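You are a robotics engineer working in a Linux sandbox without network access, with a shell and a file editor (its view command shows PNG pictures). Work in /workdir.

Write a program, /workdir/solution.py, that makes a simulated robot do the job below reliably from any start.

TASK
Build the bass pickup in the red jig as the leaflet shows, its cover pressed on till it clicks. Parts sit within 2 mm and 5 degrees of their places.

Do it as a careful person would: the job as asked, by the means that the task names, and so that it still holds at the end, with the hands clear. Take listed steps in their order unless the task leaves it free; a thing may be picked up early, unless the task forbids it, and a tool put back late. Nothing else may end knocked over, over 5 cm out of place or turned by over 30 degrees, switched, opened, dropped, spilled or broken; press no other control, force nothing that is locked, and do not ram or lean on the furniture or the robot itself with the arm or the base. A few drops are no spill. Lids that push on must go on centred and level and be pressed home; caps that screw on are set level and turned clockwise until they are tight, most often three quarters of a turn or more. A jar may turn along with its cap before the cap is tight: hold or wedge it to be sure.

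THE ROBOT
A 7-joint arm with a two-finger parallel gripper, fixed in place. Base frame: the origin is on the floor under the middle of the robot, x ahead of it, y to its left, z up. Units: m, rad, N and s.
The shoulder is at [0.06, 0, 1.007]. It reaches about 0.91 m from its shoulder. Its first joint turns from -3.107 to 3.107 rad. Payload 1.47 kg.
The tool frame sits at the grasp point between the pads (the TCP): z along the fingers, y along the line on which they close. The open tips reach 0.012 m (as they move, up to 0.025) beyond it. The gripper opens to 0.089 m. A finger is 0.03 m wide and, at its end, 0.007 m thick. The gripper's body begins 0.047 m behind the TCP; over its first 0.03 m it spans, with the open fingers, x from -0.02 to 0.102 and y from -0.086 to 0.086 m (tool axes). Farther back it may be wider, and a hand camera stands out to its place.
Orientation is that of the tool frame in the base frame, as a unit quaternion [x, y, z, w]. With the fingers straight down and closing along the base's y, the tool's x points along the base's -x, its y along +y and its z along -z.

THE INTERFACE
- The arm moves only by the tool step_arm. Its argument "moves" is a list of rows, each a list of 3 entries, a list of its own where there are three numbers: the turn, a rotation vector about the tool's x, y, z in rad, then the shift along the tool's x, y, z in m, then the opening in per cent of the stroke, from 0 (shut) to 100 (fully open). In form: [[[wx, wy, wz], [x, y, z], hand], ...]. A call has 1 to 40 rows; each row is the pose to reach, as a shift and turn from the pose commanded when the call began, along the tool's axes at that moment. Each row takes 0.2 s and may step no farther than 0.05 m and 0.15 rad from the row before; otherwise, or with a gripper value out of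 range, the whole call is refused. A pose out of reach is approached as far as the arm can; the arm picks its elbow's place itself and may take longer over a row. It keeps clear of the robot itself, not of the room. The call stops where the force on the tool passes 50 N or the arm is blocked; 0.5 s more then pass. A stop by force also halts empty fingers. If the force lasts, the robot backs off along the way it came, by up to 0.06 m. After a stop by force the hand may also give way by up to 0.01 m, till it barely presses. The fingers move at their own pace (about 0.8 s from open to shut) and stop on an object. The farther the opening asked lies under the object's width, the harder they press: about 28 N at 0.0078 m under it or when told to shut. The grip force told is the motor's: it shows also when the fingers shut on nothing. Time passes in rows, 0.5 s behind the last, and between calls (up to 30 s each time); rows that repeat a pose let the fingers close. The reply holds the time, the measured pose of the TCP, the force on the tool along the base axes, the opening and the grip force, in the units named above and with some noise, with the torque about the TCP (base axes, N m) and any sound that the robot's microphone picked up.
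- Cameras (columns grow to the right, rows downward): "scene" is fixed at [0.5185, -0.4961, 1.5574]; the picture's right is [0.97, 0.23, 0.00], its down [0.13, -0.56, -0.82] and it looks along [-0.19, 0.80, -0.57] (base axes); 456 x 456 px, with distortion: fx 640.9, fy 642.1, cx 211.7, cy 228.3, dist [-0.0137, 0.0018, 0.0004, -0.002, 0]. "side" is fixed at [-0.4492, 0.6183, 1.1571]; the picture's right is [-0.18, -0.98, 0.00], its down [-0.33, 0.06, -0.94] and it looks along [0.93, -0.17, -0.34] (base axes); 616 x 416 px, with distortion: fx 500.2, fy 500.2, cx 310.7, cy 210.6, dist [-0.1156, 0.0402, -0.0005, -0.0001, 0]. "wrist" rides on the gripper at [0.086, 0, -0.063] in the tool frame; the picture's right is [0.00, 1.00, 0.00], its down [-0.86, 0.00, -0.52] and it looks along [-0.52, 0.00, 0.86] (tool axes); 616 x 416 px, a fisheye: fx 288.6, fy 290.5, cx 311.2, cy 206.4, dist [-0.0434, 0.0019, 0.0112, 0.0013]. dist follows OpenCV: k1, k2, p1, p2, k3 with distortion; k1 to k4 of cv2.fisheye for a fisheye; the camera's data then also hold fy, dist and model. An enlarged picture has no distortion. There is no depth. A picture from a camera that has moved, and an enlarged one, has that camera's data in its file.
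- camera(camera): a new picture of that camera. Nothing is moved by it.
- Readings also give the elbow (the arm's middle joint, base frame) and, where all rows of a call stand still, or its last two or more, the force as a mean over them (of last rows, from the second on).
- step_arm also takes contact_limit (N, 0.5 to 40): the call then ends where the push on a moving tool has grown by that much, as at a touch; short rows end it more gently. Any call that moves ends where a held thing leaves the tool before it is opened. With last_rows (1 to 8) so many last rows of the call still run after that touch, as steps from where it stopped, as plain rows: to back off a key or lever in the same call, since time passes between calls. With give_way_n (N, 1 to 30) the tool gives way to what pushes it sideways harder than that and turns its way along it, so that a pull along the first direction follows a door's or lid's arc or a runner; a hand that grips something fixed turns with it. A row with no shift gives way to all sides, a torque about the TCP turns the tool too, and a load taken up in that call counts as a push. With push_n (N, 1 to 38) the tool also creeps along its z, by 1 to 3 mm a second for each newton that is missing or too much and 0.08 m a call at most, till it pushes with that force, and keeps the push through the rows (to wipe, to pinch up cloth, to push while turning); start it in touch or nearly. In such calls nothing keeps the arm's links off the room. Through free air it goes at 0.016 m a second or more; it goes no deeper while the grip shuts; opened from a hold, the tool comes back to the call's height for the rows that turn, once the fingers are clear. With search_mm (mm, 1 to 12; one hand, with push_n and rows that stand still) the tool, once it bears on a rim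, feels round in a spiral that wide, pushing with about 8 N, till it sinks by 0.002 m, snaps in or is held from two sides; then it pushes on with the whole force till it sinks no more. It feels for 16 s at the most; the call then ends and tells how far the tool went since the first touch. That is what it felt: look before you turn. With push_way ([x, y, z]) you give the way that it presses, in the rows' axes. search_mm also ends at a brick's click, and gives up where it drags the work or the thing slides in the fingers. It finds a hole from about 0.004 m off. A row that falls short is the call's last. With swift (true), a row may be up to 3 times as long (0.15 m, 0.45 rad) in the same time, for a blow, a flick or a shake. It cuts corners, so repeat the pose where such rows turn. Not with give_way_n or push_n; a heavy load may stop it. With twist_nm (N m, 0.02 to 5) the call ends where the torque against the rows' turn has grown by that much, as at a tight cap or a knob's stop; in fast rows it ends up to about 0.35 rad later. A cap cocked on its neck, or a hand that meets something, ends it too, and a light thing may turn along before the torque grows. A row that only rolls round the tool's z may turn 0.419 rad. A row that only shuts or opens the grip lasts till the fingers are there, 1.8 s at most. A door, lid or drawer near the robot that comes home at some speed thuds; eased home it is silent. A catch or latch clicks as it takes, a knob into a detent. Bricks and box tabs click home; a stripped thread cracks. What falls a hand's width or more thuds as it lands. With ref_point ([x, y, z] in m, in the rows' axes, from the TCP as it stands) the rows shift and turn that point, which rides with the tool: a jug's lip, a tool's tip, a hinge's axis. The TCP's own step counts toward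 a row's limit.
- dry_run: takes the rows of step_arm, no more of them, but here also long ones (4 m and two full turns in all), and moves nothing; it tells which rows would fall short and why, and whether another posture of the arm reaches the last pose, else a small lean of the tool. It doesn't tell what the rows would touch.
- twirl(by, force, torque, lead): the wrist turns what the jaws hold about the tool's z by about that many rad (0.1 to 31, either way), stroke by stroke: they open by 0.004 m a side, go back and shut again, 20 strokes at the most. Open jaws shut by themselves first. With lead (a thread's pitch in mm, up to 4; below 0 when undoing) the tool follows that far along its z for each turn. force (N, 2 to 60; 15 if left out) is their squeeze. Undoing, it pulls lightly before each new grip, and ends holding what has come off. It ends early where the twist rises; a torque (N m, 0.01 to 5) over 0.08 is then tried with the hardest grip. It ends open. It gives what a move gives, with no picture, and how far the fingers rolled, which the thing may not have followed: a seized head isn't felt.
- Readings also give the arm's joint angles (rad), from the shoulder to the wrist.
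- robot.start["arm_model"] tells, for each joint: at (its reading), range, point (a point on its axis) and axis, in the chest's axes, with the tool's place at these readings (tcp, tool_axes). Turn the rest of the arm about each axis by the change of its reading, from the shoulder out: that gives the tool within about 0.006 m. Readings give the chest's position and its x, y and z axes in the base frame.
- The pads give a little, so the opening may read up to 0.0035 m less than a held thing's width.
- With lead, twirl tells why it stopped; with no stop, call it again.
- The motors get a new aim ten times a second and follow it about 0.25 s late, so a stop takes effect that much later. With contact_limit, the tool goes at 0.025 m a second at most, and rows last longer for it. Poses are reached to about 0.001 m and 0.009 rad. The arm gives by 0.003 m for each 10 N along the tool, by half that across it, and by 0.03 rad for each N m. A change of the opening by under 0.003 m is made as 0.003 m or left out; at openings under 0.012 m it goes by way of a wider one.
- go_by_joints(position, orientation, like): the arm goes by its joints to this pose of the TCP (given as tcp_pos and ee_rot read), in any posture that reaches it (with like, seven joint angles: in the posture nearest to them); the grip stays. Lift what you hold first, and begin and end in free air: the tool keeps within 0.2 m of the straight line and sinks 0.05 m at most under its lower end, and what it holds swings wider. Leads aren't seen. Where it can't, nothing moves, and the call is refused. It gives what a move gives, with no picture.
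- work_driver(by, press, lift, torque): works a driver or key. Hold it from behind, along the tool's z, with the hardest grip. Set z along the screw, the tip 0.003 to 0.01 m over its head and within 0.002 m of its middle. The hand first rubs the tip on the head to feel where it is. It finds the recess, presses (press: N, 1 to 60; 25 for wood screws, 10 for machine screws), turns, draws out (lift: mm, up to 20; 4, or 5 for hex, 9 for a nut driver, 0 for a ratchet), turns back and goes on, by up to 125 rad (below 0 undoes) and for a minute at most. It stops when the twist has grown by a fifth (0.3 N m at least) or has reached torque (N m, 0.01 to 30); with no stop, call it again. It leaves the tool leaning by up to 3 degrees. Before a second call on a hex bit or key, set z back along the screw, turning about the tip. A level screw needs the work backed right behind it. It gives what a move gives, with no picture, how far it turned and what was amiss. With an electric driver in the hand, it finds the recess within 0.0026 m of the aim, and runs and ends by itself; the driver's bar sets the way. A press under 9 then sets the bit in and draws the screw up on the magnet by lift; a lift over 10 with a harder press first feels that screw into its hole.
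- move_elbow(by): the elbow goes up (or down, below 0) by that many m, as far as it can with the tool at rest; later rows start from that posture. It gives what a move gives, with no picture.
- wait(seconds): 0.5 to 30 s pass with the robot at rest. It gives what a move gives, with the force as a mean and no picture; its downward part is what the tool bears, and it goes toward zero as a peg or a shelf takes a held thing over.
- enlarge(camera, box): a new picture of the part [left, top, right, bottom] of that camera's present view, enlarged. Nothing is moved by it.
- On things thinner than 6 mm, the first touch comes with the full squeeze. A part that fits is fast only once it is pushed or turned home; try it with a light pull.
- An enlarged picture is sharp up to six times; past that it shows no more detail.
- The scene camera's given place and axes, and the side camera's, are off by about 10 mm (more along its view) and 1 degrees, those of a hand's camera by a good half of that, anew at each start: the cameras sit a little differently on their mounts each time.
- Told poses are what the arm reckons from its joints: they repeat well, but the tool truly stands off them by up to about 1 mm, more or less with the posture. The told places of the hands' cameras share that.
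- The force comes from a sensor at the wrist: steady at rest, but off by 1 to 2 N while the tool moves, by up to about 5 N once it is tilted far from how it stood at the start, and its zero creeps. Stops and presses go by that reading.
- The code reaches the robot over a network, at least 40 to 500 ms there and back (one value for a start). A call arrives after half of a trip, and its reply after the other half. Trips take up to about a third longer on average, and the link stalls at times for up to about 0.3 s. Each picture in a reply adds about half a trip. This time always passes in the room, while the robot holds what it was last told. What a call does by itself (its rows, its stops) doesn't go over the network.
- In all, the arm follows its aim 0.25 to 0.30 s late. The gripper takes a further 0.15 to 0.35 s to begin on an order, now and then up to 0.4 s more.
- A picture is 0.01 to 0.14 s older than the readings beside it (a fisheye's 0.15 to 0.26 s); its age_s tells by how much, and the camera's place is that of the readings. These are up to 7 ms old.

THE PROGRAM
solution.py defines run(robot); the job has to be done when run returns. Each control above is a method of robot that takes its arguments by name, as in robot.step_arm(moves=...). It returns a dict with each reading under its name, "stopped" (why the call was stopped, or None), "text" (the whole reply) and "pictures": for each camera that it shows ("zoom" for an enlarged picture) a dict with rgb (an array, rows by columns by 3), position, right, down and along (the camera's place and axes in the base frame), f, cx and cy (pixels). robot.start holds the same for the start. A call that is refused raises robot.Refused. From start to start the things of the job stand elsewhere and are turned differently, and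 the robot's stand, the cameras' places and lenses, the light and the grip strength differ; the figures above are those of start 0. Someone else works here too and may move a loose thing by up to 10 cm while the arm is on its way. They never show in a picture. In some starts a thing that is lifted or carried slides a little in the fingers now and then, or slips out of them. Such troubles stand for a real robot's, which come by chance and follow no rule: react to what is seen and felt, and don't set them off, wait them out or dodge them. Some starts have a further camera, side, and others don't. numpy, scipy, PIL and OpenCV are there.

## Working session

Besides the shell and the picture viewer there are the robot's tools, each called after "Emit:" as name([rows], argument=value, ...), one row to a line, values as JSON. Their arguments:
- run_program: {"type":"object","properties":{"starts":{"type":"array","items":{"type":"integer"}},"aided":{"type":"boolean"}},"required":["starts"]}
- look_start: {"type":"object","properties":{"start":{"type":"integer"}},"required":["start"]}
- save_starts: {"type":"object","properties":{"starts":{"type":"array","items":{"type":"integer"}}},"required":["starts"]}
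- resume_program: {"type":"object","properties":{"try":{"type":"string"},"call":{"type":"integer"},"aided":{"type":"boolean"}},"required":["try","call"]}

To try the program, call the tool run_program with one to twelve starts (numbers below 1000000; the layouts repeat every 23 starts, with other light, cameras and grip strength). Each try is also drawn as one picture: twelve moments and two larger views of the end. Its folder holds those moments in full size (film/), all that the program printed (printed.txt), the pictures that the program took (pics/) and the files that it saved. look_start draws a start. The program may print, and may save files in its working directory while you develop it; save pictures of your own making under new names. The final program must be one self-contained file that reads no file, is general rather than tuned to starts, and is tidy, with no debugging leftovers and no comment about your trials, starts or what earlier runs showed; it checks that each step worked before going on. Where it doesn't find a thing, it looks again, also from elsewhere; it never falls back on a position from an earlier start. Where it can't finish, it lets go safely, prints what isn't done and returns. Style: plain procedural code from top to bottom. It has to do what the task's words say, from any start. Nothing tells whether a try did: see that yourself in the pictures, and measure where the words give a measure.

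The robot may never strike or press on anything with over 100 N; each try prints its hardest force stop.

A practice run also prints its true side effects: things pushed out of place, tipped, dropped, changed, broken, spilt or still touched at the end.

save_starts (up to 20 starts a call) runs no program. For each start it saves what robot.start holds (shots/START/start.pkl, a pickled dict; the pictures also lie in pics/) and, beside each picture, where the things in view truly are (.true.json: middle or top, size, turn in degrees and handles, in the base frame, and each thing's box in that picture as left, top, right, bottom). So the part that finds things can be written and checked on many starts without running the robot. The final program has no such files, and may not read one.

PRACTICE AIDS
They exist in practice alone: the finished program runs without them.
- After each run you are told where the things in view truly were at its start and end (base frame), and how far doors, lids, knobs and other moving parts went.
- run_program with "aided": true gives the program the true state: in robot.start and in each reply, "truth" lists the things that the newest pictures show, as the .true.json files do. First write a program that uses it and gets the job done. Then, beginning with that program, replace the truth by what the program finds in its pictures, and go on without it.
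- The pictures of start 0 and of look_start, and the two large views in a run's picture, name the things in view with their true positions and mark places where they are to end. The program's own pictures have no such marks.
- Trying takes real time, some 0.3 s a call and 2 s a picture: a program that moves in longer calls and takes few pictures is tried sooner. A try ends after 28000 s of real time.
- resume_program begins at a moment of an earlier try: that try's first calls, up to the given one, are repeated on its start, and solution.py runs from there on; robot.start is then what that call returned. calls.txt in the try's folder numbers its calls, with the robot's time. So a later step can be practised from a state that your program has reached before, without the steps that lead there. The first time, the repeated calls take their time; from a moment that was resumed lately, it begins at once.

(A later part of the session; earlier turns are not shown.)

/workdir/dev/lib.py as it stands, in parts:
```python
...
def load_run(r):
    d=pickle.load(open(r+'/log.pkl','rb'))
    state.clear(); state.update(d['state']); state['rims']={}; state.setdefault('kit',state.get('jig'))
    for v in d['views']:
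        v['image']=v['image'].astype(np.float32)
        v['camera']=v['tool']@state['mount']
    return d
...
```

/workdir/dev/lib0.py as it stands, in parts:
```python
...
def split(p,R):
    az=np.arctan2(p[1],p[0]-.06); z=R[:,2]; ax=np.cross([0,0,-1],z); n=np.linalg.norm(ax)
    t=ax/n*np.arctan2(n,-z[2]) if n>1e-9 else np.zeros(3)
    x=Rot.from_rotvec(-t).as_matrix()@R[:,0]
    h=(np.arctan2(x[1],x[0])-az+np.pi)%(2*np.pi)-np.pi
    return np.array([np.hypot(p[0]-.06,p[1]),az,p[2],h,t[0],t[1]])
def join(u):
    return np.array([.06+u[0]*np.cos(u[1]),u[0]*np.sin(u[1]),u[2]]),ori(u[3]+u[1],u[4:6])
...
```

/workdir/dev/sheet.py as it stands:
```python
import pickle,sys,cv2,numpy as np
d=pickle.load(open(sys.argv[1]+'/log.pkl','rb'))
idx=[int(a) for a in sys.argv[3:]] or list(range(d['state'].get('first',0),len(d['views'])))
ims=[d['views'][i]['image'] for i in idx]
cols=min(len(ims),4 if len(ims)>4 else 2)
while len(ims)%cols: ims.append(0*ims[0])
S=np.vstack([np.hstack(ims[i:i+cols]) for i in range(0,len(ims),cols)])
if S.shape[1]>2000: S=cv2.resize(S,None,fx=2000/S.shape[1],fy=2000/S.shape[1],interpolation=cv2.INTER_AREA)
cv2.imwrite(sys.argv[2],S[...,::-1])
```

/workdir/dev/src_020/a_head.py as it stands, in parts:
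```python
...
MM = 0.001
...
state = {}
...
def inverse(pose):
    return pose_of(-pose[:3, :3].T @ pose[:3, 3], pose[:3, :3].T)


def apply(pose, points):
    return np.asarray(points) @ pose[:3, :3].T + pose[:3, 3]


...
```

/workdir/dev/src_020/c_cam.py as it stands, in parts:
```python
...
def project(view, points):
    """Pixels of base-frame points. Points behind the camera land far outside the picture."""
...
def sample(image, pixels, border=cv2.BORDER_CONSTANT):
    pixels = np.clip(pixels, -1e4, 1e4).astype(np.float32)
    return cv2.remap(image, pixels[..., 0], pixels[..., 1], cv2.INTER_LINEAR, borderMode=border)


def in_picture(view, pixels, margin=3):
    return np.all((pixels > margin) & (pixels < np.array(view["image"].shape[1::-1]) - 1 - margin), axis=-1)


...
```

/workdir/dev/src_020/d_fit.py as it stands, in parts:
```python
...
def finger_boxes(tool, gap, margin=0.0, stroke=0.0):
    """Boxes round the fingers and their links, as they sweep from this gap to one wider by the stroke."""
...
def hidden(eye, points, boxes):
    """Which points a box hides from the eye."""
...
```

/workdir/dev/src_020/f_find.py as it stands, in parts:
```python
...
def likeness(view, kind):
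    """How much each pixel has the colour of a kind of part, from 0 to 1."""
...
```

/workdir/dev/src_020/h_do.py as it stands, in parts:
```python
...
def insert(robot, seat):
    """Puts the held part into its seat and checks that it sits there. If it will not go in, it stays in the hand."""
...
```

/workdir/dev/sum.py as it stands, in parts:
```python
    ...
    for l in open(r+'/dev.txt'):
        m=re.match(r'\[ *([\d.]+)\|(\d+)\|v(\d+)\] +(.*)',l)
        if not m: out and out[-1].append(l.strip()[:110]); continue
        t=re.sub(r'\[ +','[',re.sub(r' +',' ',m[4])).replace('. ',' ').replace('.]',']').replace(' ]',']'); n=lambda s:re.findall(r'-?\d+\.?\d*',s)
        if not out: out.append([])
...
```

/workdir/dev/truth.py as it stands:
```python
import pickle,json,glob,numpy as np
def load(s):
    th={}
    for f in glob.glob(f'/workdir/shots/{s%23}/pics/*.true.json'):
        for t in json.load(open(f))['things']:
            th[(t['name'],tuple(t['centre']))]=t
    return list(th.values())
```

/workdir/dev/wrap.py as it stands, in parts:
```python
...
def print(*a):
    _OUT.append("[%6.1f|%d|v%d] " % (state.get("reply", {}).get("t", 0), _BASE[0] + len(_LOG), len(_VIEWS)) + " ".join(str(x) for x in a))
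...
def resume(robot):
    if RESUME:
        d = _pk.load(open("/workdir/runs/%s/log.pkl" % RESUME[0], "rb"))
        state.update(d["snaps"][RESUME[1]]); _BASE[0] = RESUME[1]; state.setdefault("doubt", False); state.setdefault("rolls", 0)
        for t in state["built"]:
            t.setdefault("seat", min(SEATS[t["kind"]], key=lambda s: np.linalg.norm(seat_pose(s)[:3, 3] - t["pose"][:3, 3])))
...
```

View /tmp/s.png

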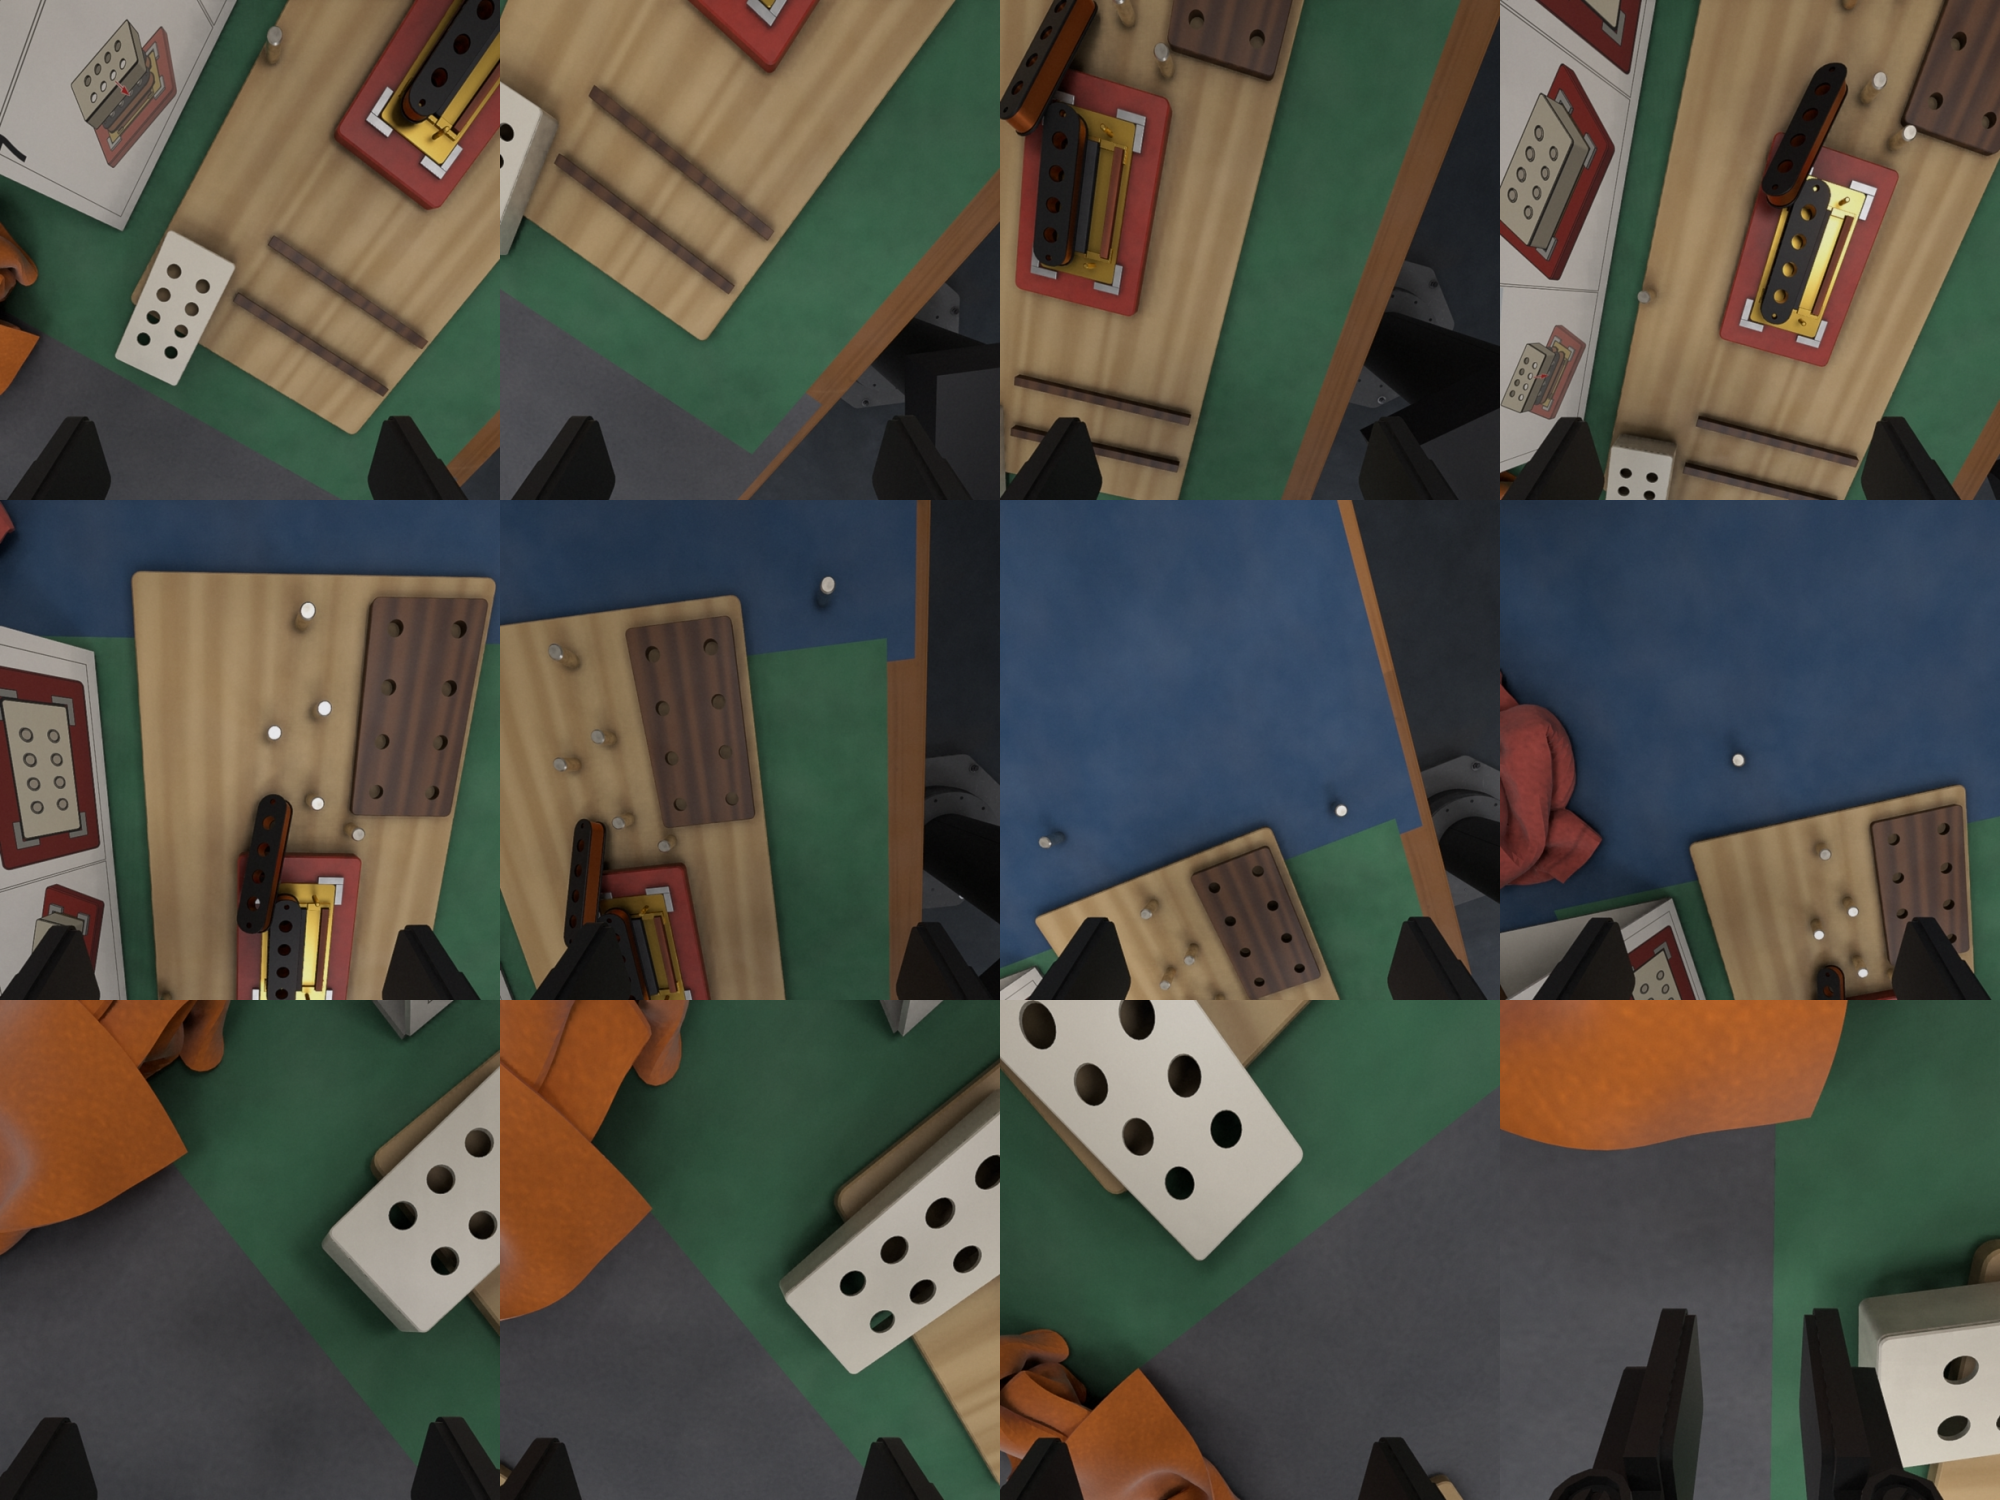

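```bash
cd /workdir && python3 dev/sum.py -q '020_start131' | sed 's/travel stopped chest axes: \[\[1.0, 0.0, 0.0\], \[0.0, 1.0, 0.0\], \[0.0, 0.0, 1.0\]\];//; s/the \([a-z]*\) is not in the fingers./lost/' | cut -c1-420
```

```text
## 020_start131
OK@22 inspected baseplate [-212.2 -93.6 -4.3] up [-0.12 -0.06 0.99] merit 0.70 off [0.2 -1.2 0.2];
48/v18 baseplate [53.6 0 6 0 3.2 5.5] s0.78 cl-0.3 INJECT drop baseplate row 7 of 11;  ! lost; @52
132/v39 coil [22 0 0 0 7 5.5] s0.92 cl-0.1 INJECT drop coil row 6 of 10;  ! lost; @136 inspected coil [266.4 69.8 -7.8] up [-0.07 0.22 0.97] merit 0.90 off [-0.5 0.1 0.6];
160/v51 coil [22 0 0 0 7 5.5] s0.91 cl0.6 L0.0 d25.1 S22.1(17.7s) L0.0 d17.7 S17.4(17.4s) HOLD 0.90 shift [-0.3 -0.1 -0.5] [0.1 -5.5 -0] L0.0 d17.4 S17(17.4s) HOLD 0.92 shift [-0.3 0 -0.6] [-0 -6 -0.1] set down coil [300.1 9 -13.1] up [0 -0 1] dz 0.6 [-0.3, -0.5, 0.6]; inspected coil [300.1 9.2 -12.8] up [0 0.01 1] merit 0.92 off [0.2 0.2 0.3]; @188
190/v59 coil [22 0 0 0 7 5.5] s0.93 cl0.0 HOLD 0.89 shift [0.4 0.1 1.9] [0 0.1 -0.1] L0.0 d18.8 S17.5(17.5s) HOLD 0.88 shift [-0.9 0 0.3] [0.1 -5.6 0] L0.0 d17.1 S16.9(17.1s) HOLD 0.89 shift [-0.5 0 -0.5] [0 -6 0] L0.0 d17.3 S17.1(17.3s) HOLD 0.93 shift [-0.2 -0 -0.5] [-0 -5.8 -0] set down coil [300 10.5 -12.5] up [-0 0 1] dz 1.2 [-0.1, 0.1, 0.1]; inspected coil [300.2 10.2 -13.2] up [0 0.01 1] merit 0.92 off [-0.1 -
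222/v67 coil [22 0 0 0 7 5.5] s0.93 cl-0.5 L0.0 d17.3 S17.1(17.3s) HOLD 0.90 shift [-0.3 0.1 -0.1] [0.1 -5.9 0.1] L0.0 d18.5 S18(17.3s) HOLD 0.89 shift [-0 0 -0.3] [0.1 -4.5 -0.1] L0.0 d18.1 S18(17.3s) HOLD 0.92 shift [0.2 -0 -0.7] [0 -4.3 0] set down coil [319.2 11.8 -12.5] up [0 0 1] dz 1.2 [-0.3, 0.0, 0.7]; inspected coil [319.1 11.7 -13.2] up [0 -0.01 1] merit 0.89 off [-0.1 -0.1 -0.7]; @250
252/v75 coil [22 0 0 0 7 5.5] s0.92 cl0.1 L0.0 d17.2 S17(17.4s) HOLD 0.90 shift [-0.4 -0 0.6] [0.1 -5.7 -0] L0.0 d17.4 S17.2(17.3s) HOLD 0.89 shift [-0.3 0 -0.5] [-0 -5.7 -0] L0.0 d17.4 S17(17.0s) HOLD 0.94 shift [0 -0 -0.9] [-0 -5.4 -0] set down coil [319.5 11.1 -12.4] up [0 -0 1] dz 1.3 [-0.1, -0.2, 0.0]; inspected coil [319.5 10.8 -13.1] up [0 0 1] merit 0.92 off [-0.2 -0.1 -0.7]; @280
282/v83 coil [22 0 0 0 7 5.5] s0.94 cl0.2 L0.0 d20.1 S18.9(17.5s) HOLD 0.90 shift [-0.1 -0 0.1] [-0 -3.9 -0] L0.0 d18 S17.7(17.3s) HOLD 0.89 shift [-0.3 0 0.1] [0.1 -5.8 0.1] L0.0 d17.6 S17.9(17.0s) HOLD 0.93 shift [0.1 -0 -0.4] [0 -5.4 -0] set down coil [300.1 7.3 -12.7] up [-0 0.01 1] dz 1.1 [0.0, -0.4, -0.5]; inspected coil [299.8 7.2 -13.2] up [0 0 1] merit 0.91 off [-0.3 0.1 -0.6]; @310
312/v91 coil [22 0 0 0 7 5.5] s0.95 cl0.6 L0.0 d17.3 S16.8(17.3s) HOLD 0.90 shift [-0.4 0 -0.2] [0 -6.4 -0] L0.0 d20.5 S19.8(17.5s) HOLD 0.88 shift [-0.1 0.1 -0.1] [0 -3.5 0] L0.0 d17.8 S17.3(17.3s) HOLD 0.94 shift [0.2 -0 -0.5] [0 -5.1 -0.1] set down coil [298.4 8.5 -12.2] up [-0 0.01 1] dz 1.6 [0.1, 0.3, -0.2]; inspected coil [298.5 8.3 -13.1] up [0 0 1] merit 0.91 off [-0 -0.1 -0.9]; @340
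342/v99 coil [22 0 0 0 7 5.5] s0.93 cl-0.1 L0.0 d17.2 S16.9(17.3s) HOLD 0.91 shift [-0.2 -0 -0.4] [0.1 -6.2 0] L0.0 d17.1 S17.2(16.9s) HOLD 0.87 shift [-0 -0 -0.1] [0.1 -6.7 0.1] L0.0 d17.7 S17.6(17.3s) HOLD 0.92 shift [-0 0 -0.2] [0 -5.6 -0.1] set down coil [318.6 8.3 -12.6] up [0 0 1] dz 1.1 [-0.2, 0.3, -0.3]; inspected coil [318.4 7.8 -13.2] up [0 0 1] merit 0.91 off [-0.4 -0.2 -0.6]; @370
374/v107 coil [22 0 0 0 7 5.5] s0.93 cl0.4 L0.0 d21.4 S19.5(17.5s) HOLD 0.89 shift [-0.1 0 0] [0.1 -3.5 0] L0.0 d17.5 S17.3(17.4s) HOLD 0.88 shift [-0.2 0 0] [0 -6 -0] L0.0 d17 S12.7(17.4s) HOLD 0.92 shift [-0 -0 -0.2] [0 -6.5 -0] set down coil [298.3 10.9 -13] up [-0 0 1] dz 0.8 [-0.3, -0.2, 0.2]; inspected coil [297.7 10.4 -13.2] up [0 -0 1] merit 0.90 off [-0.7 0 -0.2]; @402
404/v115 coil [22 0 0 0 7 5.5] s0.94 cl-0.3 travel stopped stopped in row 4: the held thing left the tool; ! lost; @407
429/v126 coil [22 0 0 0 7 5.5] s0.93 cl-0.3 L0.0 d15.8 S0.7(4.5s) seat 0.94/0.91 0.5 0.7..1.1 OK@438 ! the coil is not where it was expected.; @438 inspected coil [13.4 -22.8 15.6] up [-0.07 -0.18 0.98] merit 0.90 off [-0.2 0.3 0.5];
463/v140 coil [22 0 0 0 3.8 5.5] s0.85 cl-0.6 travel stopped stopped in row 4: the held thing left the tool; ! lost; @466 ! the coil is not where it was expected.; @488 inspected coil [14.8 -25.8 15.3] up [-0.14 -0.42 0.9] merit 0.85 off [-0.2 0.1 0.9];
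513/v162 coil [22 0 0 0 4.6 5.5] s0.77 cl0.4 GAP0.0 ! lost; @515 ! no coil was found that can be taken.; @537
589/v190 pole [9.4 0 0 0 8 5.5] s0.79 cl0.0 INJECT drop pole row 4 of 11;  ! lost; @593
632/v205 pole [9.4 0 0 0 8 5.5] s0.87 cl-0.8 INJECT drop pole row 2 of 11;  ! lost; @636
656/v214 pole [9.4 0 0 0 8 5.5] s0.85 cl0.2 INJECT drop pole row 3 of 10;  ! lost; @660
684/v225 pole [9.4 0 0 0 8 5.5] s0.87 cl-0.8 L6.5 d18 S7.1(18.7s) seat 0.90/1.00 0.1 -0.1..-0.0 OK@693 inspected pole [84.8 31.4 -0.9] up [-0.87 -0 0.5] merit 0.52 off [-12 4.5 -15.6]; inspected pole [34.3 65.5 -7.5] up [-1 -0 0] merit 0.86 off [0 -0 0.4]; inspected pole [107 34.7 -7.5] up [-1 0 -0] merit 0.81 off [-1.8 0.6 -0.5];
713/v237 pole [21.7 10 0 0 6.5 5.5] s0.10 ! the pole is no longer where it was seen.; @713 inspected pole [84.5 31 -1.4] up [-0.79 0 0.62] merit 0.44 off [3.3 -3.3 9.8]; inspected pole [34.1 65.3 -6.6] up [-1 -0 0] merit 0.90 off [-0.4 -0.1 0.9]; inspected pole [174.6 61.3 -6.8] up [-1 0 0] merit 0.87 off [-0 0.3 0.6];
749/v255 pole None s0.83 cl-0.7 set down pole [-61.8 -150 -8.2] up [0 -0 -1] dz 0.9 [0.3, -0.2, 0.1]; inspected pole [-60.4 -150.8 -8.6] up [-0 0 1] merit 0.87 off [0.5 -1.5 -0.5]; @762
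779/v263 pole [9.4 7 0 0 4.2 5.5] s0.87 cl-0.1 set down pole [-61.8 -150.6 -14.5] up [-1 0.01 -0] dz 0.8 [0.0, -0.1, -0.1]; inspected pole [-61.9 -150.6 -15.7] up [-1 0 -0.01] merit 0.84 off [-0 0.1 -1.1]; @792
794/v268 pole None s0.83 cl0.3 set down pole [-61.5 -150.4 -8.3] up [0 -0 -1] dz 0.8 [0.2, 0.0, 0.2]; inspected pole [-60.4 -150.9 -8.6] up [-0 0 1] merit 0.91 off [0.4 -1.1 -0.3]; @807
825/v276 pole [9.4 4 6 0 3.8 4] s0.93 cl-0.3 set down pole [-61.3 -150.1 -14.4] up [-1 -0 0] dz 1.0 [0.2, -0.4, 0.0]; inspected pole [-60.7 -150.4 -15] up [-1 -0 0] merit 0.87 off [0.2 -0.6 -0.6]; @838
840/v281 pole None s0.83 cl-0.7 set down pole [-61.7 -150.4 -8.3] up [0 0.01 -1] dz 0.9 [0.2, -0.4, 0.3]; inspected pole [-60.2 -151 -8.4] up [-0 0 1] merit 0.86 off [0.6 -1.5 -0.1]; @853
868/v289 cover [53 0 32 0 13 5.5] s0.90 cl0.5 L0.0 d1.3 seat 0.83/1.00 0.5 1.2..1.5 OK@876 T2.0 press 20 1.4 [-1.4, -8.4, 19.5] []; press 28 0.4 [-1.9, -12.1, 27.4] ['heard: snap']; T0.7 The pickup is built and its cover is pressed home.; | 2216.6s real 5750 cpu 289 views 291
```

```bash
cd /workdir && grep -n "" runs/020_start131/dev.txt | sed -n '/|132|/,/|166|/p' | cut -c1-150 | grep -v "pole \["; python3 dev/sheet.py runs/020_start131 /tmp/s.png 37 41 42 51 52 126 127 130
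```

```text
89:[ 278.5|132|v39] pick coil [22.   0.   0.   0.   7.   5.5] cost 0.3 floor 5.5 support 0.92 match 0.92 moved [-0.  -0.1  0.1] [-0.1 -0.  -0. ]
90:[ 283.9|134|v39]   closed: short -0.1 gap 22.0 of 22.0 force [0.2, 0.3, 0.1] 27.6
91:[ 283.9|134|v39] INJECT drop coil row 6 of 10
92:[ 289.1|136|v39] travel stopped chest axes: [[1.0, 0.0, 0.0], [0.0, 1.0, 0.0], [0.0, 0.0, 1.0]]
93:[ 289.1|136|v39] Looking again, as the coil is not in the fingers.
94:[ 289.1|136|v39] --- again 136 built 4
95:[ 308.8|152|v47]   jig support 0.84 [ 0.   0.2 -0.3] 0.0
96:[ 308.8|152|v47]    cover [-180.1   87.    -1.6] up 1.00 merit 0.98
97:[ 308.8|152|v47]    coil [266.9  70.1  -8.4] up 0.98 merit 0.91
98:[ 308.8|152|v47]    coil [ -83.2 -237.9   -8.9] up -0.00 merit 0.52
107:[ 329.3|158|v50] inspected coil [266.4  69.8  -7.8] up [-0.07  0.22  0.97] merit 0.90 off [-0.5  0.1  0.6]
108:[ 335.8|160|v51] pick coil [22.   0.   0.   0.   7.   5.5] cost 0.1 floor 5.3 support 0.91 match 0.97 moved [ 0.2  0.  -0.1] [ 0.2 -0.2 -0.1]
109:[ 341.4|162|v51]   closed: short 0.6 gap 22.0 of 22.0 force [-0.2, 0.1, 0.5] 28.2
110:[ 346.1|164|v52]   hold support 0.88 shift [ 0.1  0.2 -0. ] [ 0.5 -0.1 -0.1]
111:[ 346.1|164|v52]   jig support 0.85 [ 0.3 -0.1  0.2] -0.1
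112:[ 346.1|164|v52]   base baseplate support 0.80 [-0.4  0.5 -0. ] -0.0
113:[ 347.6|165|v52]   over [ 3.   4.3 25.5] lift 0.0
114:[ 348.8|166|v52]   down [ 2.8  4.5 25.1] [0.1, 0.2, -0.2] True
```

View /tmp/s.png

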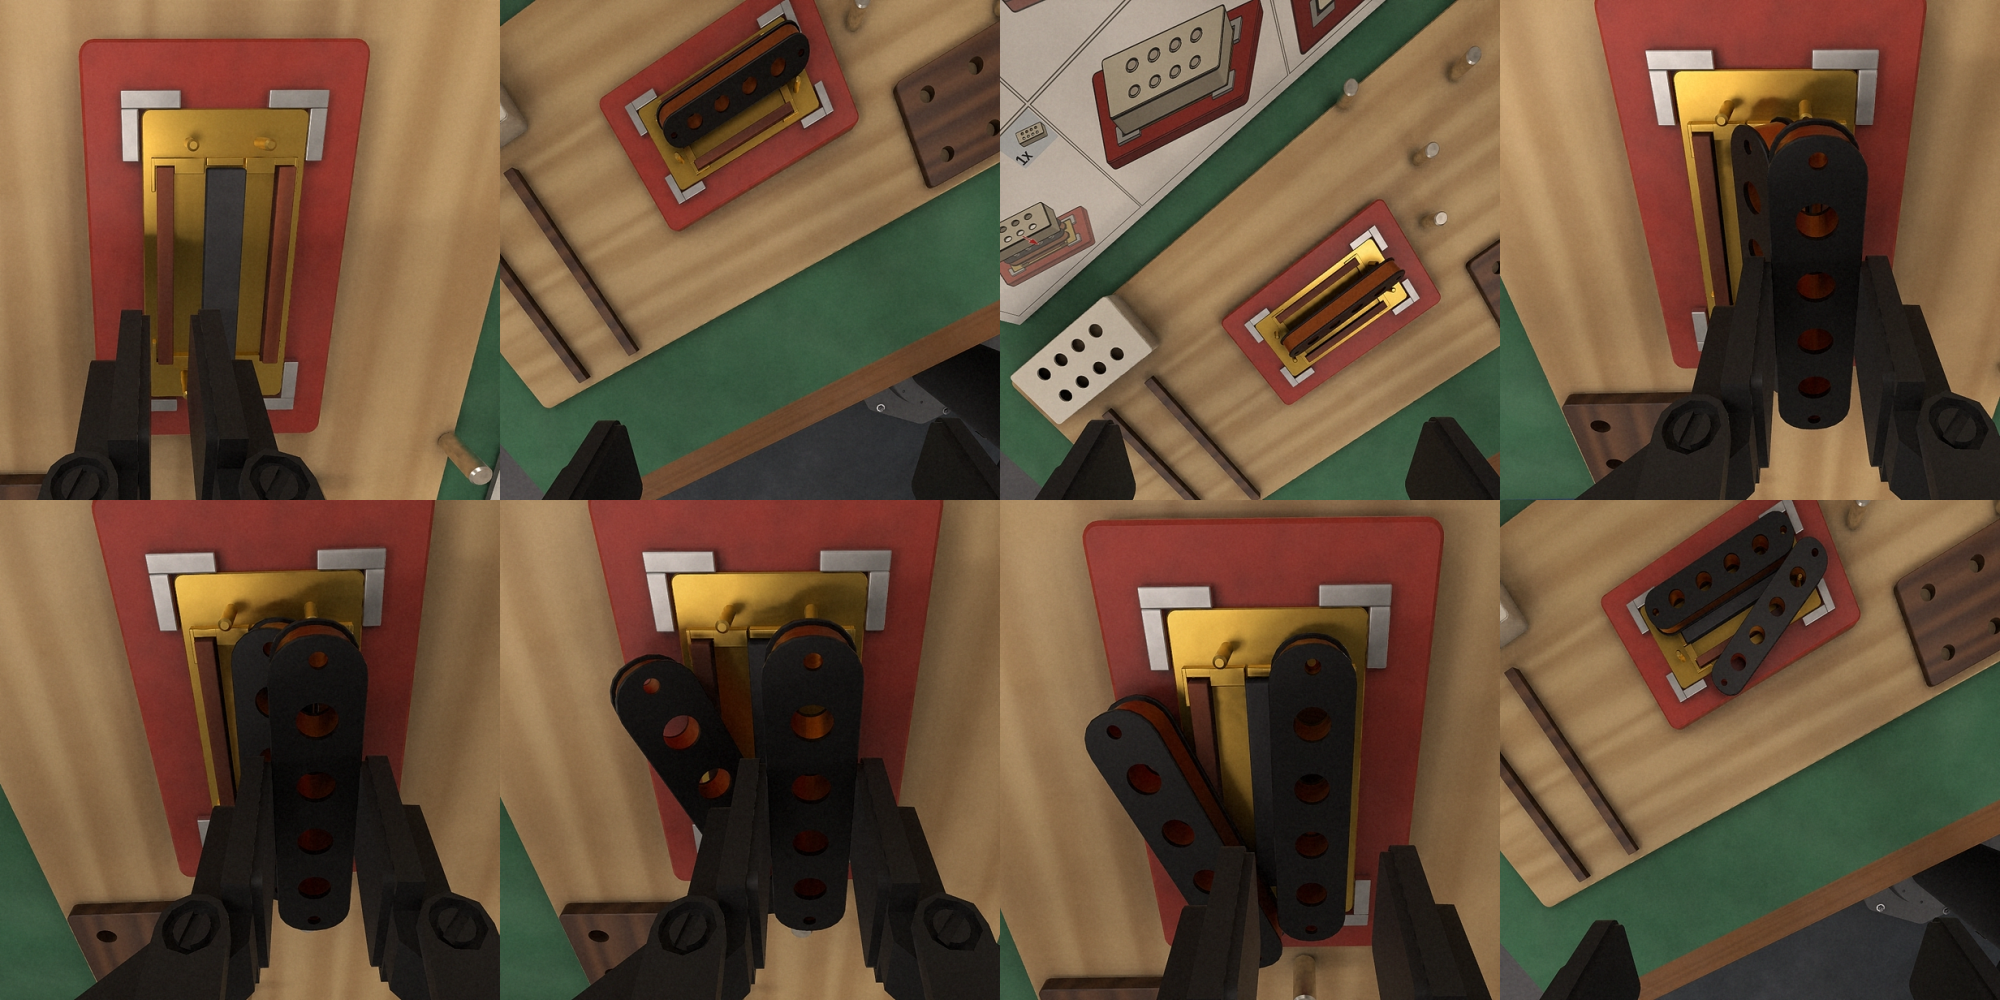

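```bash
cd /workdir && cat > dev/drops.py <<'E'
import sys,re,glob
# drops.py RUNGLOB : what followed each loss of a part, till the next part was in
for r in sorted(x for a in sys.argv[1:] for x in glob.glob('/workdir/runs/'+a)):
    print('##',r.split('/')[-1]); on=None
    for l in open(r+'/dev.txt'):
        m=re.match(r'\[ *([\d.]+)\|(\d+)\|v(\d+)\] +(.*)',l)
        if not m: print('   ',l.strip()[:120]); continue
        t=re.sub(r'\[ +','[',re.sub(r' +',' ',m[4])); 
        if t.startswith('Looking again') or t.startswith('Stopped'):
            k=re.search(r'(baseplate|magnet|spacer|coil|pole|cover|jig|arm)',t); k=k[1] if k else ''
            why='lost' if 'not in the fingers' in t else 'gone' if 'no longer' in t else 'unseen' if 'expected' in t else t[14:60]
            if on is None: on=[]
            on.append(f'{m[2]}/v{m[3]} {why} {k};')
        elif on is not None and t.startswith('inspected'):
            v=re.findall(r'-?\d+\.?\d*',t); on.append('i%s(%.0f,%.0f,%.0f|%s|%s)'%(t.split()[1][:4],*map(float,v[:3]),v[5],v[6]))
        elif on is not None and t.startswith('set down'): on.append('set')
        elif on is not None and t.startswith('search') and float(re.findall(r'-?\d+\.?\d*',t)[2])>12.5: on.append('BLOCK')
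        elif on is not None and (t.startswith('===') or t.startswith('real')): print('  ',' '.join(on)[:700],'OK@'+m[2]); on=None
E
python3 dev/drops.py '020_start12*' '020_start13[0246]'
```

```text
## 020_start128
   93/v25 lost baseplate; OK@126
   132/v37 lost magnet; OK@156
   162/v46 lost spacer; OK@194
   232/v67 lost coil; icoil(107,17,2|0.99|0.91) OK@264
   300/v91 lost pole; OK@326
   343/v106 lost pole; OK@369
   406/v129 lost pole; ipole(-93,-79,-7|-0.01|0.76) set ipole(-99,-71,-0|1.|0.79) OK@458
   466/v149 lost cover; OK@493
## 020_start129
   71/v22 lost magnet; imagn(-78,12,2|0.95|0.91) imagn(7,0,7|1.|0.93) OK@139
   145/v43 lost spacer; ispac(-23,32,6|0.97|0.68) set ispac(-119,-170,-17|1.|0.83) OK@201
   328/v92 lost coil; 350/v101 lost coil; OK@383
   475/v139 lost cover; icove(-111,58,7|0.99|0.94) OK@511
## 020_start130
   70/v22 lost magnet; imagn(-106,4,-2|0.98|0.91) OK@110
   174/v52 lost pole; OK@201
   237/v73 lost pole; OK@255
   293/v91 lost cover; OK@323
## 020_start132
   128/v34 lost coil; icoil(88,-58,6|0.99|0.94) OK@164
   220/v64 lost pole; OK@246
   252/v76 lost pole; OK@268
   274/v85 lost pole; OK@290
   296/v94 lost cover; icove(-81,49,9|0.92|0.53) OK@333
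## 020_start134
   53/v19 lost baseplate; OK@86
   284/v75 lost pole; OK@310
## 020_start136
   71/v22 lost magnet; OK@105
   161/v47 lost spacer; OK@184
   190/v56 lost coil; OK@216
   263/v80 lost pole; 285/v89 lost pole; OK@318
```

```bash
cd /workdir
cat dev/redet.py; cat dev/over.py; python3 -c "
import json;d=json.load(open('shots/0/pics/'+sorted(f for f in __import__('os').listdir('shots/0/pics') if 'true' in f)[0]));print(json.dumps(d)[:900])"
```

```text
# redet.py RUN first last kind : replays the detection on views first..last and lists all options
import sys; sys.path.insert(0,'/workdir/dev')
from lib import *
d=pickle.load(open('/workdir/runs/%s/log.pkl'%sys.argv[1],'rb')); a,b,kind=int(sys.argv[2]),int(sys.argv[3]),sys.argv[4]
state.clear(); state.update(d['state']); views=[dict(v,image=v['image'].astype(np.float32)) for v in d['views'][a:b+1]]
state['built']=views[0]['built']; state['rims']={}
known=[t for t in d['views'][min(b+1,len(d['views'])-1)]['things'] if list(COLOURS).index(t['kind'])<list(COLOURS).index(kind)]
area=state["kit"] @ pose_of((0.04, -0.02, 0)), 0.4, 0.22

_s=S['settle_on']
def so(kind,posture,centre,yaw,views,screens):
    t=_s(kind,posture,centre,yaw,views,screens)
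    print('up' if posture[2,2]>.5 else 'ly',(apply(inverse(state['jig']),centre)/MM).round(0),'merit %.2f'%t['merit'], ((apply(inverse(state['jig']),centre_of(t))/MM).round(0), np.round(colour_match(kind,t['pose'],views,screens),2)) if t['merit'] else '')
    return t
S['settle_on']=so
_c=S['candidates']
def ca(*a):
    r=_c(*a); print('cands',[(tuple((apply(inverse(state['jig']),c[0])/MM).round(0)[:2].astype(int).tolist()),round(float(c[2]),2)) for c in r][:24]); return r
S['candidates']=ca
for t in detect(kind,len(free_seats(kind)),views,area,known): print('=>',(apply(inverse(state['jig']),centre_of(t))/MM).round(1),'%.2f'%t['merit'])
# over.py RUN:view[:kind] ... : views with the listed things' edges drawn in (as known when the view was taken)
import sys; sys.path.insert(0,'/workdir/dev')
from lib import *
ims=[]
for a in sys.argv[1:]:
    r,i,*k=a.split(':'); d=load_run('/workdir/runs/'+r); v=d['views'][int(i)]; im=np.uint8(v['image']).copy()
    things=v['things']+([dict(kind=v['held']['kind'],pose=v['tool']@v['held']['hold'])] if v['held'] else [])
    for t in things:
        if k and t['kind']!=k[0]: continue
        p,_=visible_edges(t['kind'],t['pose'],v,())
        for q in project(v,apply(t['pose'],p)): cv2.circle(im,tuple(np.int32(q.round()).tolist()),1,(0,255,255),-1)
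    cv2.putText(im,a,(5,20),0,.6,(255,255,0),1); ims.append(im)
c=min(len(ims),3)
while len(ims)%c: ims.append(0*ims[0])
cv2.imwrite('/tmp/s.png',np.vstack([np.hstack(ims[i:i+c]) for i in range(0,len(ims),c)])[...,::-1])
{"time_s": 0.0, "things": [{"name": "brass baseplate", "centre": [0.159, 0.668, 0.763], "size": [0.108, 0.054, 0.017], "yaw": -45.0, "tilt": 0, "foot_top_z": [0.755, 0.772], "box": [159, 195, 202, 227]}, {"name": "bar magnet", "centre": [0.19, 0.753, 0.754], "size": [0.072, 0.013, 0.006], "yaw": 44.0, "tilt": 90, "foot_top_z": [0.748, 0.761], "box": [189, 188, 216, 201]}, {"name": "wooden spacer", "centre": [0.324, 0.443, 0.743], "size": [0.072, 0.006, 0.006], "yaw": -52.0, "tilt": 0, "foot_top_z": [0.74, 0.746], "box": [220, 278, 239, 302]}, {"name": "wound coil", "centre": [0.511, 0.284, 0.746], "size": [0.098, 0.022, 0.013], "yaw": -17.0, "tilt": 0, "foot_top_z": [0.74, 0.753], "box": [289, 349, 345, 382]}, {"name": "wooden spacer", "centre": [0.359, 0.717, 0.751], "size": [0.072, 0.006, 0.006], "yaw": -96.0, "tilt": 0, "foot_top_z": [0.748, 0.754], "box": [265, 205, 276, 223]}, {"nam
```

```bash
cd /workdir && python3 dev/redet.py 020_start137 49 56 coil; python3 dev/redet.py 020_start131 39 46 coil; python3 - <<'E'
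import sys; sys.path.insert(0,'/workdir/dev')
from lib import *
# copper colour: sample the side of seated/loose coils in close views
for r in ['020_start137','020_start131','020_start128','019_start116','019_start124','018_start92','018_start103','018_start110']:
    d=load_run('runs/'+r); out=[]
    for v in d['views'][8:]:
        for t in v['things']:
            if t['kind']=='coil' and t['merit']>0.85 and t['pose'][2,2]>0.99:
                eye=apply(inverse(t['pose']),v['camera'][:3,3]); s=np.sign(eye[1])
                if abs(eye[1])/eye[2]<0.45: continue
                p=apply(t['pose'],MM*np.array([[(x,s*10,z) for x in range(-35,36,5) for z in (3.5,5,6.5)]]))
                px=project(v,p); ok=in_picture(v,px)&~hidden(v['camera'][:3,3],p[0],finger_boxes(v['tool'],v['gap'],0.002))[None]
                if ok.sum()>20: out.append(np.log((sample(v['image'],px)[ok]+4)/(state['wood']+4)))
    o=np.concatenate(out); f=np.c_[o[:,0]-o[:,1],o[:,2]-o[:,1],o.mean(1)]
    print(r,len(o),np.percentile(f,[10,50,90],axis=0).T.round(2).tolist())
E
```

```text
cands [((18, -230), 0.69), ((-100, -230), 0.6), ((-204, -230), 0.58), ((-168, -230), 0.57), ((-304, 98), 0.54), ((-325, 114), 0.54), ((-349, 117), 0.51), ((-304, 60), 0.51), ((-325, 81), 0.51), ((-349, 41), 0.51), ((-24, -230), 0.51), ((-349, 69), 0.5), ((-328, 137), 0.5), ((243, -231), 0.5), ((140, -230), 0.44), ((212, -231), 0.39), ((191, -231), 0.36), ((-306, -142), 0.3), ((-271, -228), 0.29), ((-306, -120), 0.28), ((-348, -145), 0.28), ((-348, -124), 0.28), ((83, -230), 0.27), ((-136, -233), 0.27)]
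up [  18. -230.   27.] merit 0.26 (array([  20., -230.,   27.]), array([0.6 , 1.46]))
up [-100. -230.   27.] merit 0.25 (array([ -99., -229.,   28.]), array([0.58, 1.71]))
up [-204. -230.   27.] merit 0.27 (array([-202., -228.,   28.]), array([0.61, 1.  ]))
cands [((21, -234), 0.69), ((-315, 108), 0.58), ((-103, -233), 0.58), ((-294, 92), 0.58), ((-213, -233), 0.55), ((-169, -233), 0.55), ((-315, 80), 0.54), ((243, -234), 0.54), ((-18, -234), 0.53), ((-354, 39), 0.51), ((-138, -236), 0.49), ((218, -236), 0.49), ((-331, 138), 0.48), ((-316, 137), 0.47), ((137, -234), 0.47), ((182, -236), 0.42), ((156, -234), 0.42), ((-352, 62), 0.42), ((-352, 113), 0.41), ((-154, -236), 0.4), ((311, -234), 0.38), ((255, -224), 0.38), ((-291, -234), 0.36), ((-334, 54), 0.35)]
ly [  21. -234.    7.] merit 0.34 (array([  14., -237.,   -4.]), array([0.66, 1.56]))
ly [-315.  108.   -9.] merit 0.60 (array([-319.,  108.,   -6.]), array([0.94, 1.  ]))
ly [-103. -233.    7.] merit 0.38 (array([-103., -234.,   -7.]), array([0.63, 2.  ]))
=> [-319.4  107.6   -6.2] 0.60
cands [((267, 70), 0.66), ((28, -228), 0.51), ((-330, 135), 0.5), ((319, -230), 0.5), ((133, -229), 0.48), ((178, -229), 0.47), ((355, -229), 0.46), ((-97, -228), 0.46), ((244, -230), 0.45), ((49, -228), 0.45), ((197, -229), 0.44), ((-53, -228), 0.43), ((-73, -234), 0.41), ((74, -228), 0.41), ((-28, -228), 0.4), ((89, -229), 0.37), ((-154, -228), 0.35), ((256, 31), 0.34), ((-212, -228), 0.33), ((-190, -228), 0.32), ((-233, -228), 0.31), ((-173, -233), 0.3), ((161, -233), 0.3), ((-1, -236), 0.3)]
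up [267.  70.  -6.] merit 0.91 (array([265.,  69.,  -8.]), array([0.94, 2.39]))
up [  28. -228.   27.] merit 0.33 (array([  29., -228.,   27.]), array([0.59, 1.71]))
up [-330.  135.   27.] merit 0.25 (array([-331.,  137.,   27.]), array([0.66, 0.89]))
up [ 319. -230.   27.] merit 0.39 (array([ 318., -228.,   27.]), array([0.64, 1.  ]))
up [ 133. -229.   27.] merit 0.33 (array([ 132., -228.,   27.]), array([0.61, 1.  ]))
cands [((23, -234), 0.59), ((319, -236), 0.59), ((-86, -234), 0.58), ((359, -236), 0.54), ((137, -236), 0.54), ((-38, -234), 0.53), ((-23, -234), 0.53), ((55, -234), 0.53), ((299, -236), 0.52), ((181, -236), 0.52), ((89, -235), 0.49), ((242, -236), 0.47), ((-324, 134), 0.47), ((-339, 135), 0.47), ((1, -236), 0.45), ((261, 68), 0.44), ((-296, -232), 0.43), ((-140, -236), 0.43), ((-233, -233), 0.43), ((-211, -233), 0.42), ((-260, -232), 0.41), ((-182, -236), 0.38), ((275, -236), 0.37), ((39, -216), 0.34)]
ly [  23. -234.   -1.] merit 0.51 (array([  23., -238.,   -9.]), array([0.68, 1.92]))
ly [ 319. -236.   -1.] merit 0.44 (array([ 319., -238.,   -1.]), array([0.58, 1.  ]))
ly [ -86. -234.   -1.] merit 0.52 (array([ -85., -238.,   -9.]), array([0.66, 2.  ]))
ly [ 359. -236.   -1.] merit 0.42 (array([ 360., -238.,   -1.]), array([0.56, 1.  ]))
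ly [ 137. -236.   -1.] merit 0.40 (array([ 137., -239.,   -9.]), array([0.63, 1.5 ]))
=> [265.2  69.4  -8.4] 0.91
=> [ -85.3 -238.    -8.9] 0.52Traceback (most recent call last):
  File "<stdin>", line 14, in <module>
ValueError: need at least one array to concatenate
```

```bash
cd /workdir && python3 - <<'E'
import sys; sys.path.insert(0,'/workdir/dev')
from lib import *
ims=[]
for r,idx in (('020_start137',(51,52,53)),('020_start131',(41,42,43))):
    d=load_run('runs/'+r); row=[];row2=[]
    for i in idx:
        v=d['views'][i]; c=project(v,apply(state['jig'],(0.04 if '137' in r else 0,0.01,0.01))).astype(int)
        x0,y0=np.clip(c-150,0,316); im=np.uint8(v['image'])[y0:y0+300,x0:x0+300]; L=likeness(v,'coil')[y0:y0+300,x0:x0+300]
        row+= [im,np.dstack([L]*3)]
        f=np.log((cv2.GaussianBlur(v['image'],(0,0),1)+4)/(state['wood']+4))[y0:y0+300,x0:x0+300]
        a,b,br=f[...,0]-f[...,1],f[...,2]-f[...,1],f.mean(2)
        m=(a>0.3)&(b<-0.25)
        print(r,i,m.sum(),[np.percentile(q[m],[10,50,90]).round(2).tolist() for q in (a,b,br)])
    ims.append(np.hstack(row))
cv2.imwrite('/tmp/s.png',np.vstack(ims)[...,::-1])
E
python3 - <<'E'
import pickle,glob,re,sys,numpy as np
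sys.path.insert(0,'/workdir/dev')
from lib import *
for r in sorted(glob.glob('/workdir/runs/0[12][3-90]_*')):
    try: d=pickle.load(open(r+'/log.pkl','rb')); L=open(r+'/dev.txt').read().split('\n')
    except Exception: continue
    for i,(n,kw,rep) in enumerate(d['log']):
        if rep.get('stopped') and 'left the tool' in rep['text'] and 'kit' in d['state']:
            p=apply(inverse(d['state']['kit']),rep['tcp_pos'])/MM; q=apply(inverse(d['state']['kit']),[x for x in d['log'][:i] if 'tcp_pos' in x[2]][-1][2]['tcp_pos'])/MM
            ls=[l for l in L if re.match(r'\[ *[\d.]+\|(\d+)\|',l) and i<int(l.split('|')[1])<i+26]
            k=[re.search(r'the (\w+) is not',l)[1] for l in ls if 'not in the f' in l][:1]
            print(r[-12:],k,re.search(r'row \d+',rep['text'])[0],len(kw['moves']),'from',q.round(),'stop',p.round(),[re.sub(r' +',' ',l.split(k[0])[1].split(']')[0]) for l in ls if k and '   '+k[0] in l][:8])
E
```

```text
020_start137 51 6013 [[0.47, 0.56, 0.63], [-0.75, -0.65, -0.33], [-1.92, -1.34, -1.11]]
020_start137 52 1928 [[0.42, 0.53, 0.83], [-0.7, -0.42, -0.28], [-2.13, -1.31, -0.9]]
020_start137 53 1289 [[0.43, 0.52, 0.78], [-0.57, -0.4, -0.28], [-1.92, -1.42, -0.95]]
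020_start131 41 3475 [[0.44, 0.52, 0.62], [-0.62, -0.47, -0.3], [-1.57, -0.97, -0.87]]
020_start131 42 2822 [[0.4, 0.5, 0.53], [-0.59, -0.5, -0.33], [-1.16, -0.78, -0.74]]
020_start131 43 1854 [[0.43, 0.51, 0.54], [-0.58, -0.5, -0.32], [-1.21, -0.9, -0.85]]
s/015_start0 ['coil'] row 5 11 from [ -40. -150.   11.] stop [ -30. -113.   66.] [' [ -39.4 -149.3 -13.4', ' [-1.5 13.4 17.6']
s/015_start0 ['coil'] row 5 6 from [ -39. -151.   30.] stop [ -39. -150.   21.] [' [ -40.7 -148.5 -13.2', ' [-0.9 12.2 14.6']
/018_start92 ['spacer'] row 6 12 from [-68.  90.  18.] stop [-34.  58.  67.] [' [-57. 66.8 -9.1', ' [ 96.1 -123.1 -17.1']
/018_start92 ['spacer'] row 6 10 from [ -20. -149.    6.] stop [ -8. -70.  63.] [' [ -18.1 -158.8 -17.3']
/018_start92 ['cover'] row 5 13 from [-133.   85.   22.] stop [-90.  -8.  69.] [' [-161.1 85.5 -1.6']
019_start126 ['spacer'] row 14 23 from [-285.    2.   11.] stop [-152.  -93.   83.] [' [-189.8 -65.5 -8.8', ' [-179.9 38. -1.6']
019_start126 ['pole'] row 13 17 from [ -94. -149.   32.] stop [ -99. -155.   70.] [' [-114.4 -162.4 -15.7']
020_start131 ['coil'] row 4 18 from [299.  10.  11.] stop [278.  10.  67.] [' [297.3 10.2 -13.3', ' [-407. 170.4 -6.2']
020_start131 ['coil'] row 4 9 from [ 16. -28.  42.] stop [ 10. -20.  71.] [' [-408.2 170.9 -6.3']
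020_start131 ['coil'] row 3 3 from [ 18. -38.  39.] stop [ 17. -37.  42.] []
020_start136 ['spacer'] row 3 3 from [-14. -19.  34.] stop [-17. -21.  34.] [' [ 0.7 -19.5 5.6']
```

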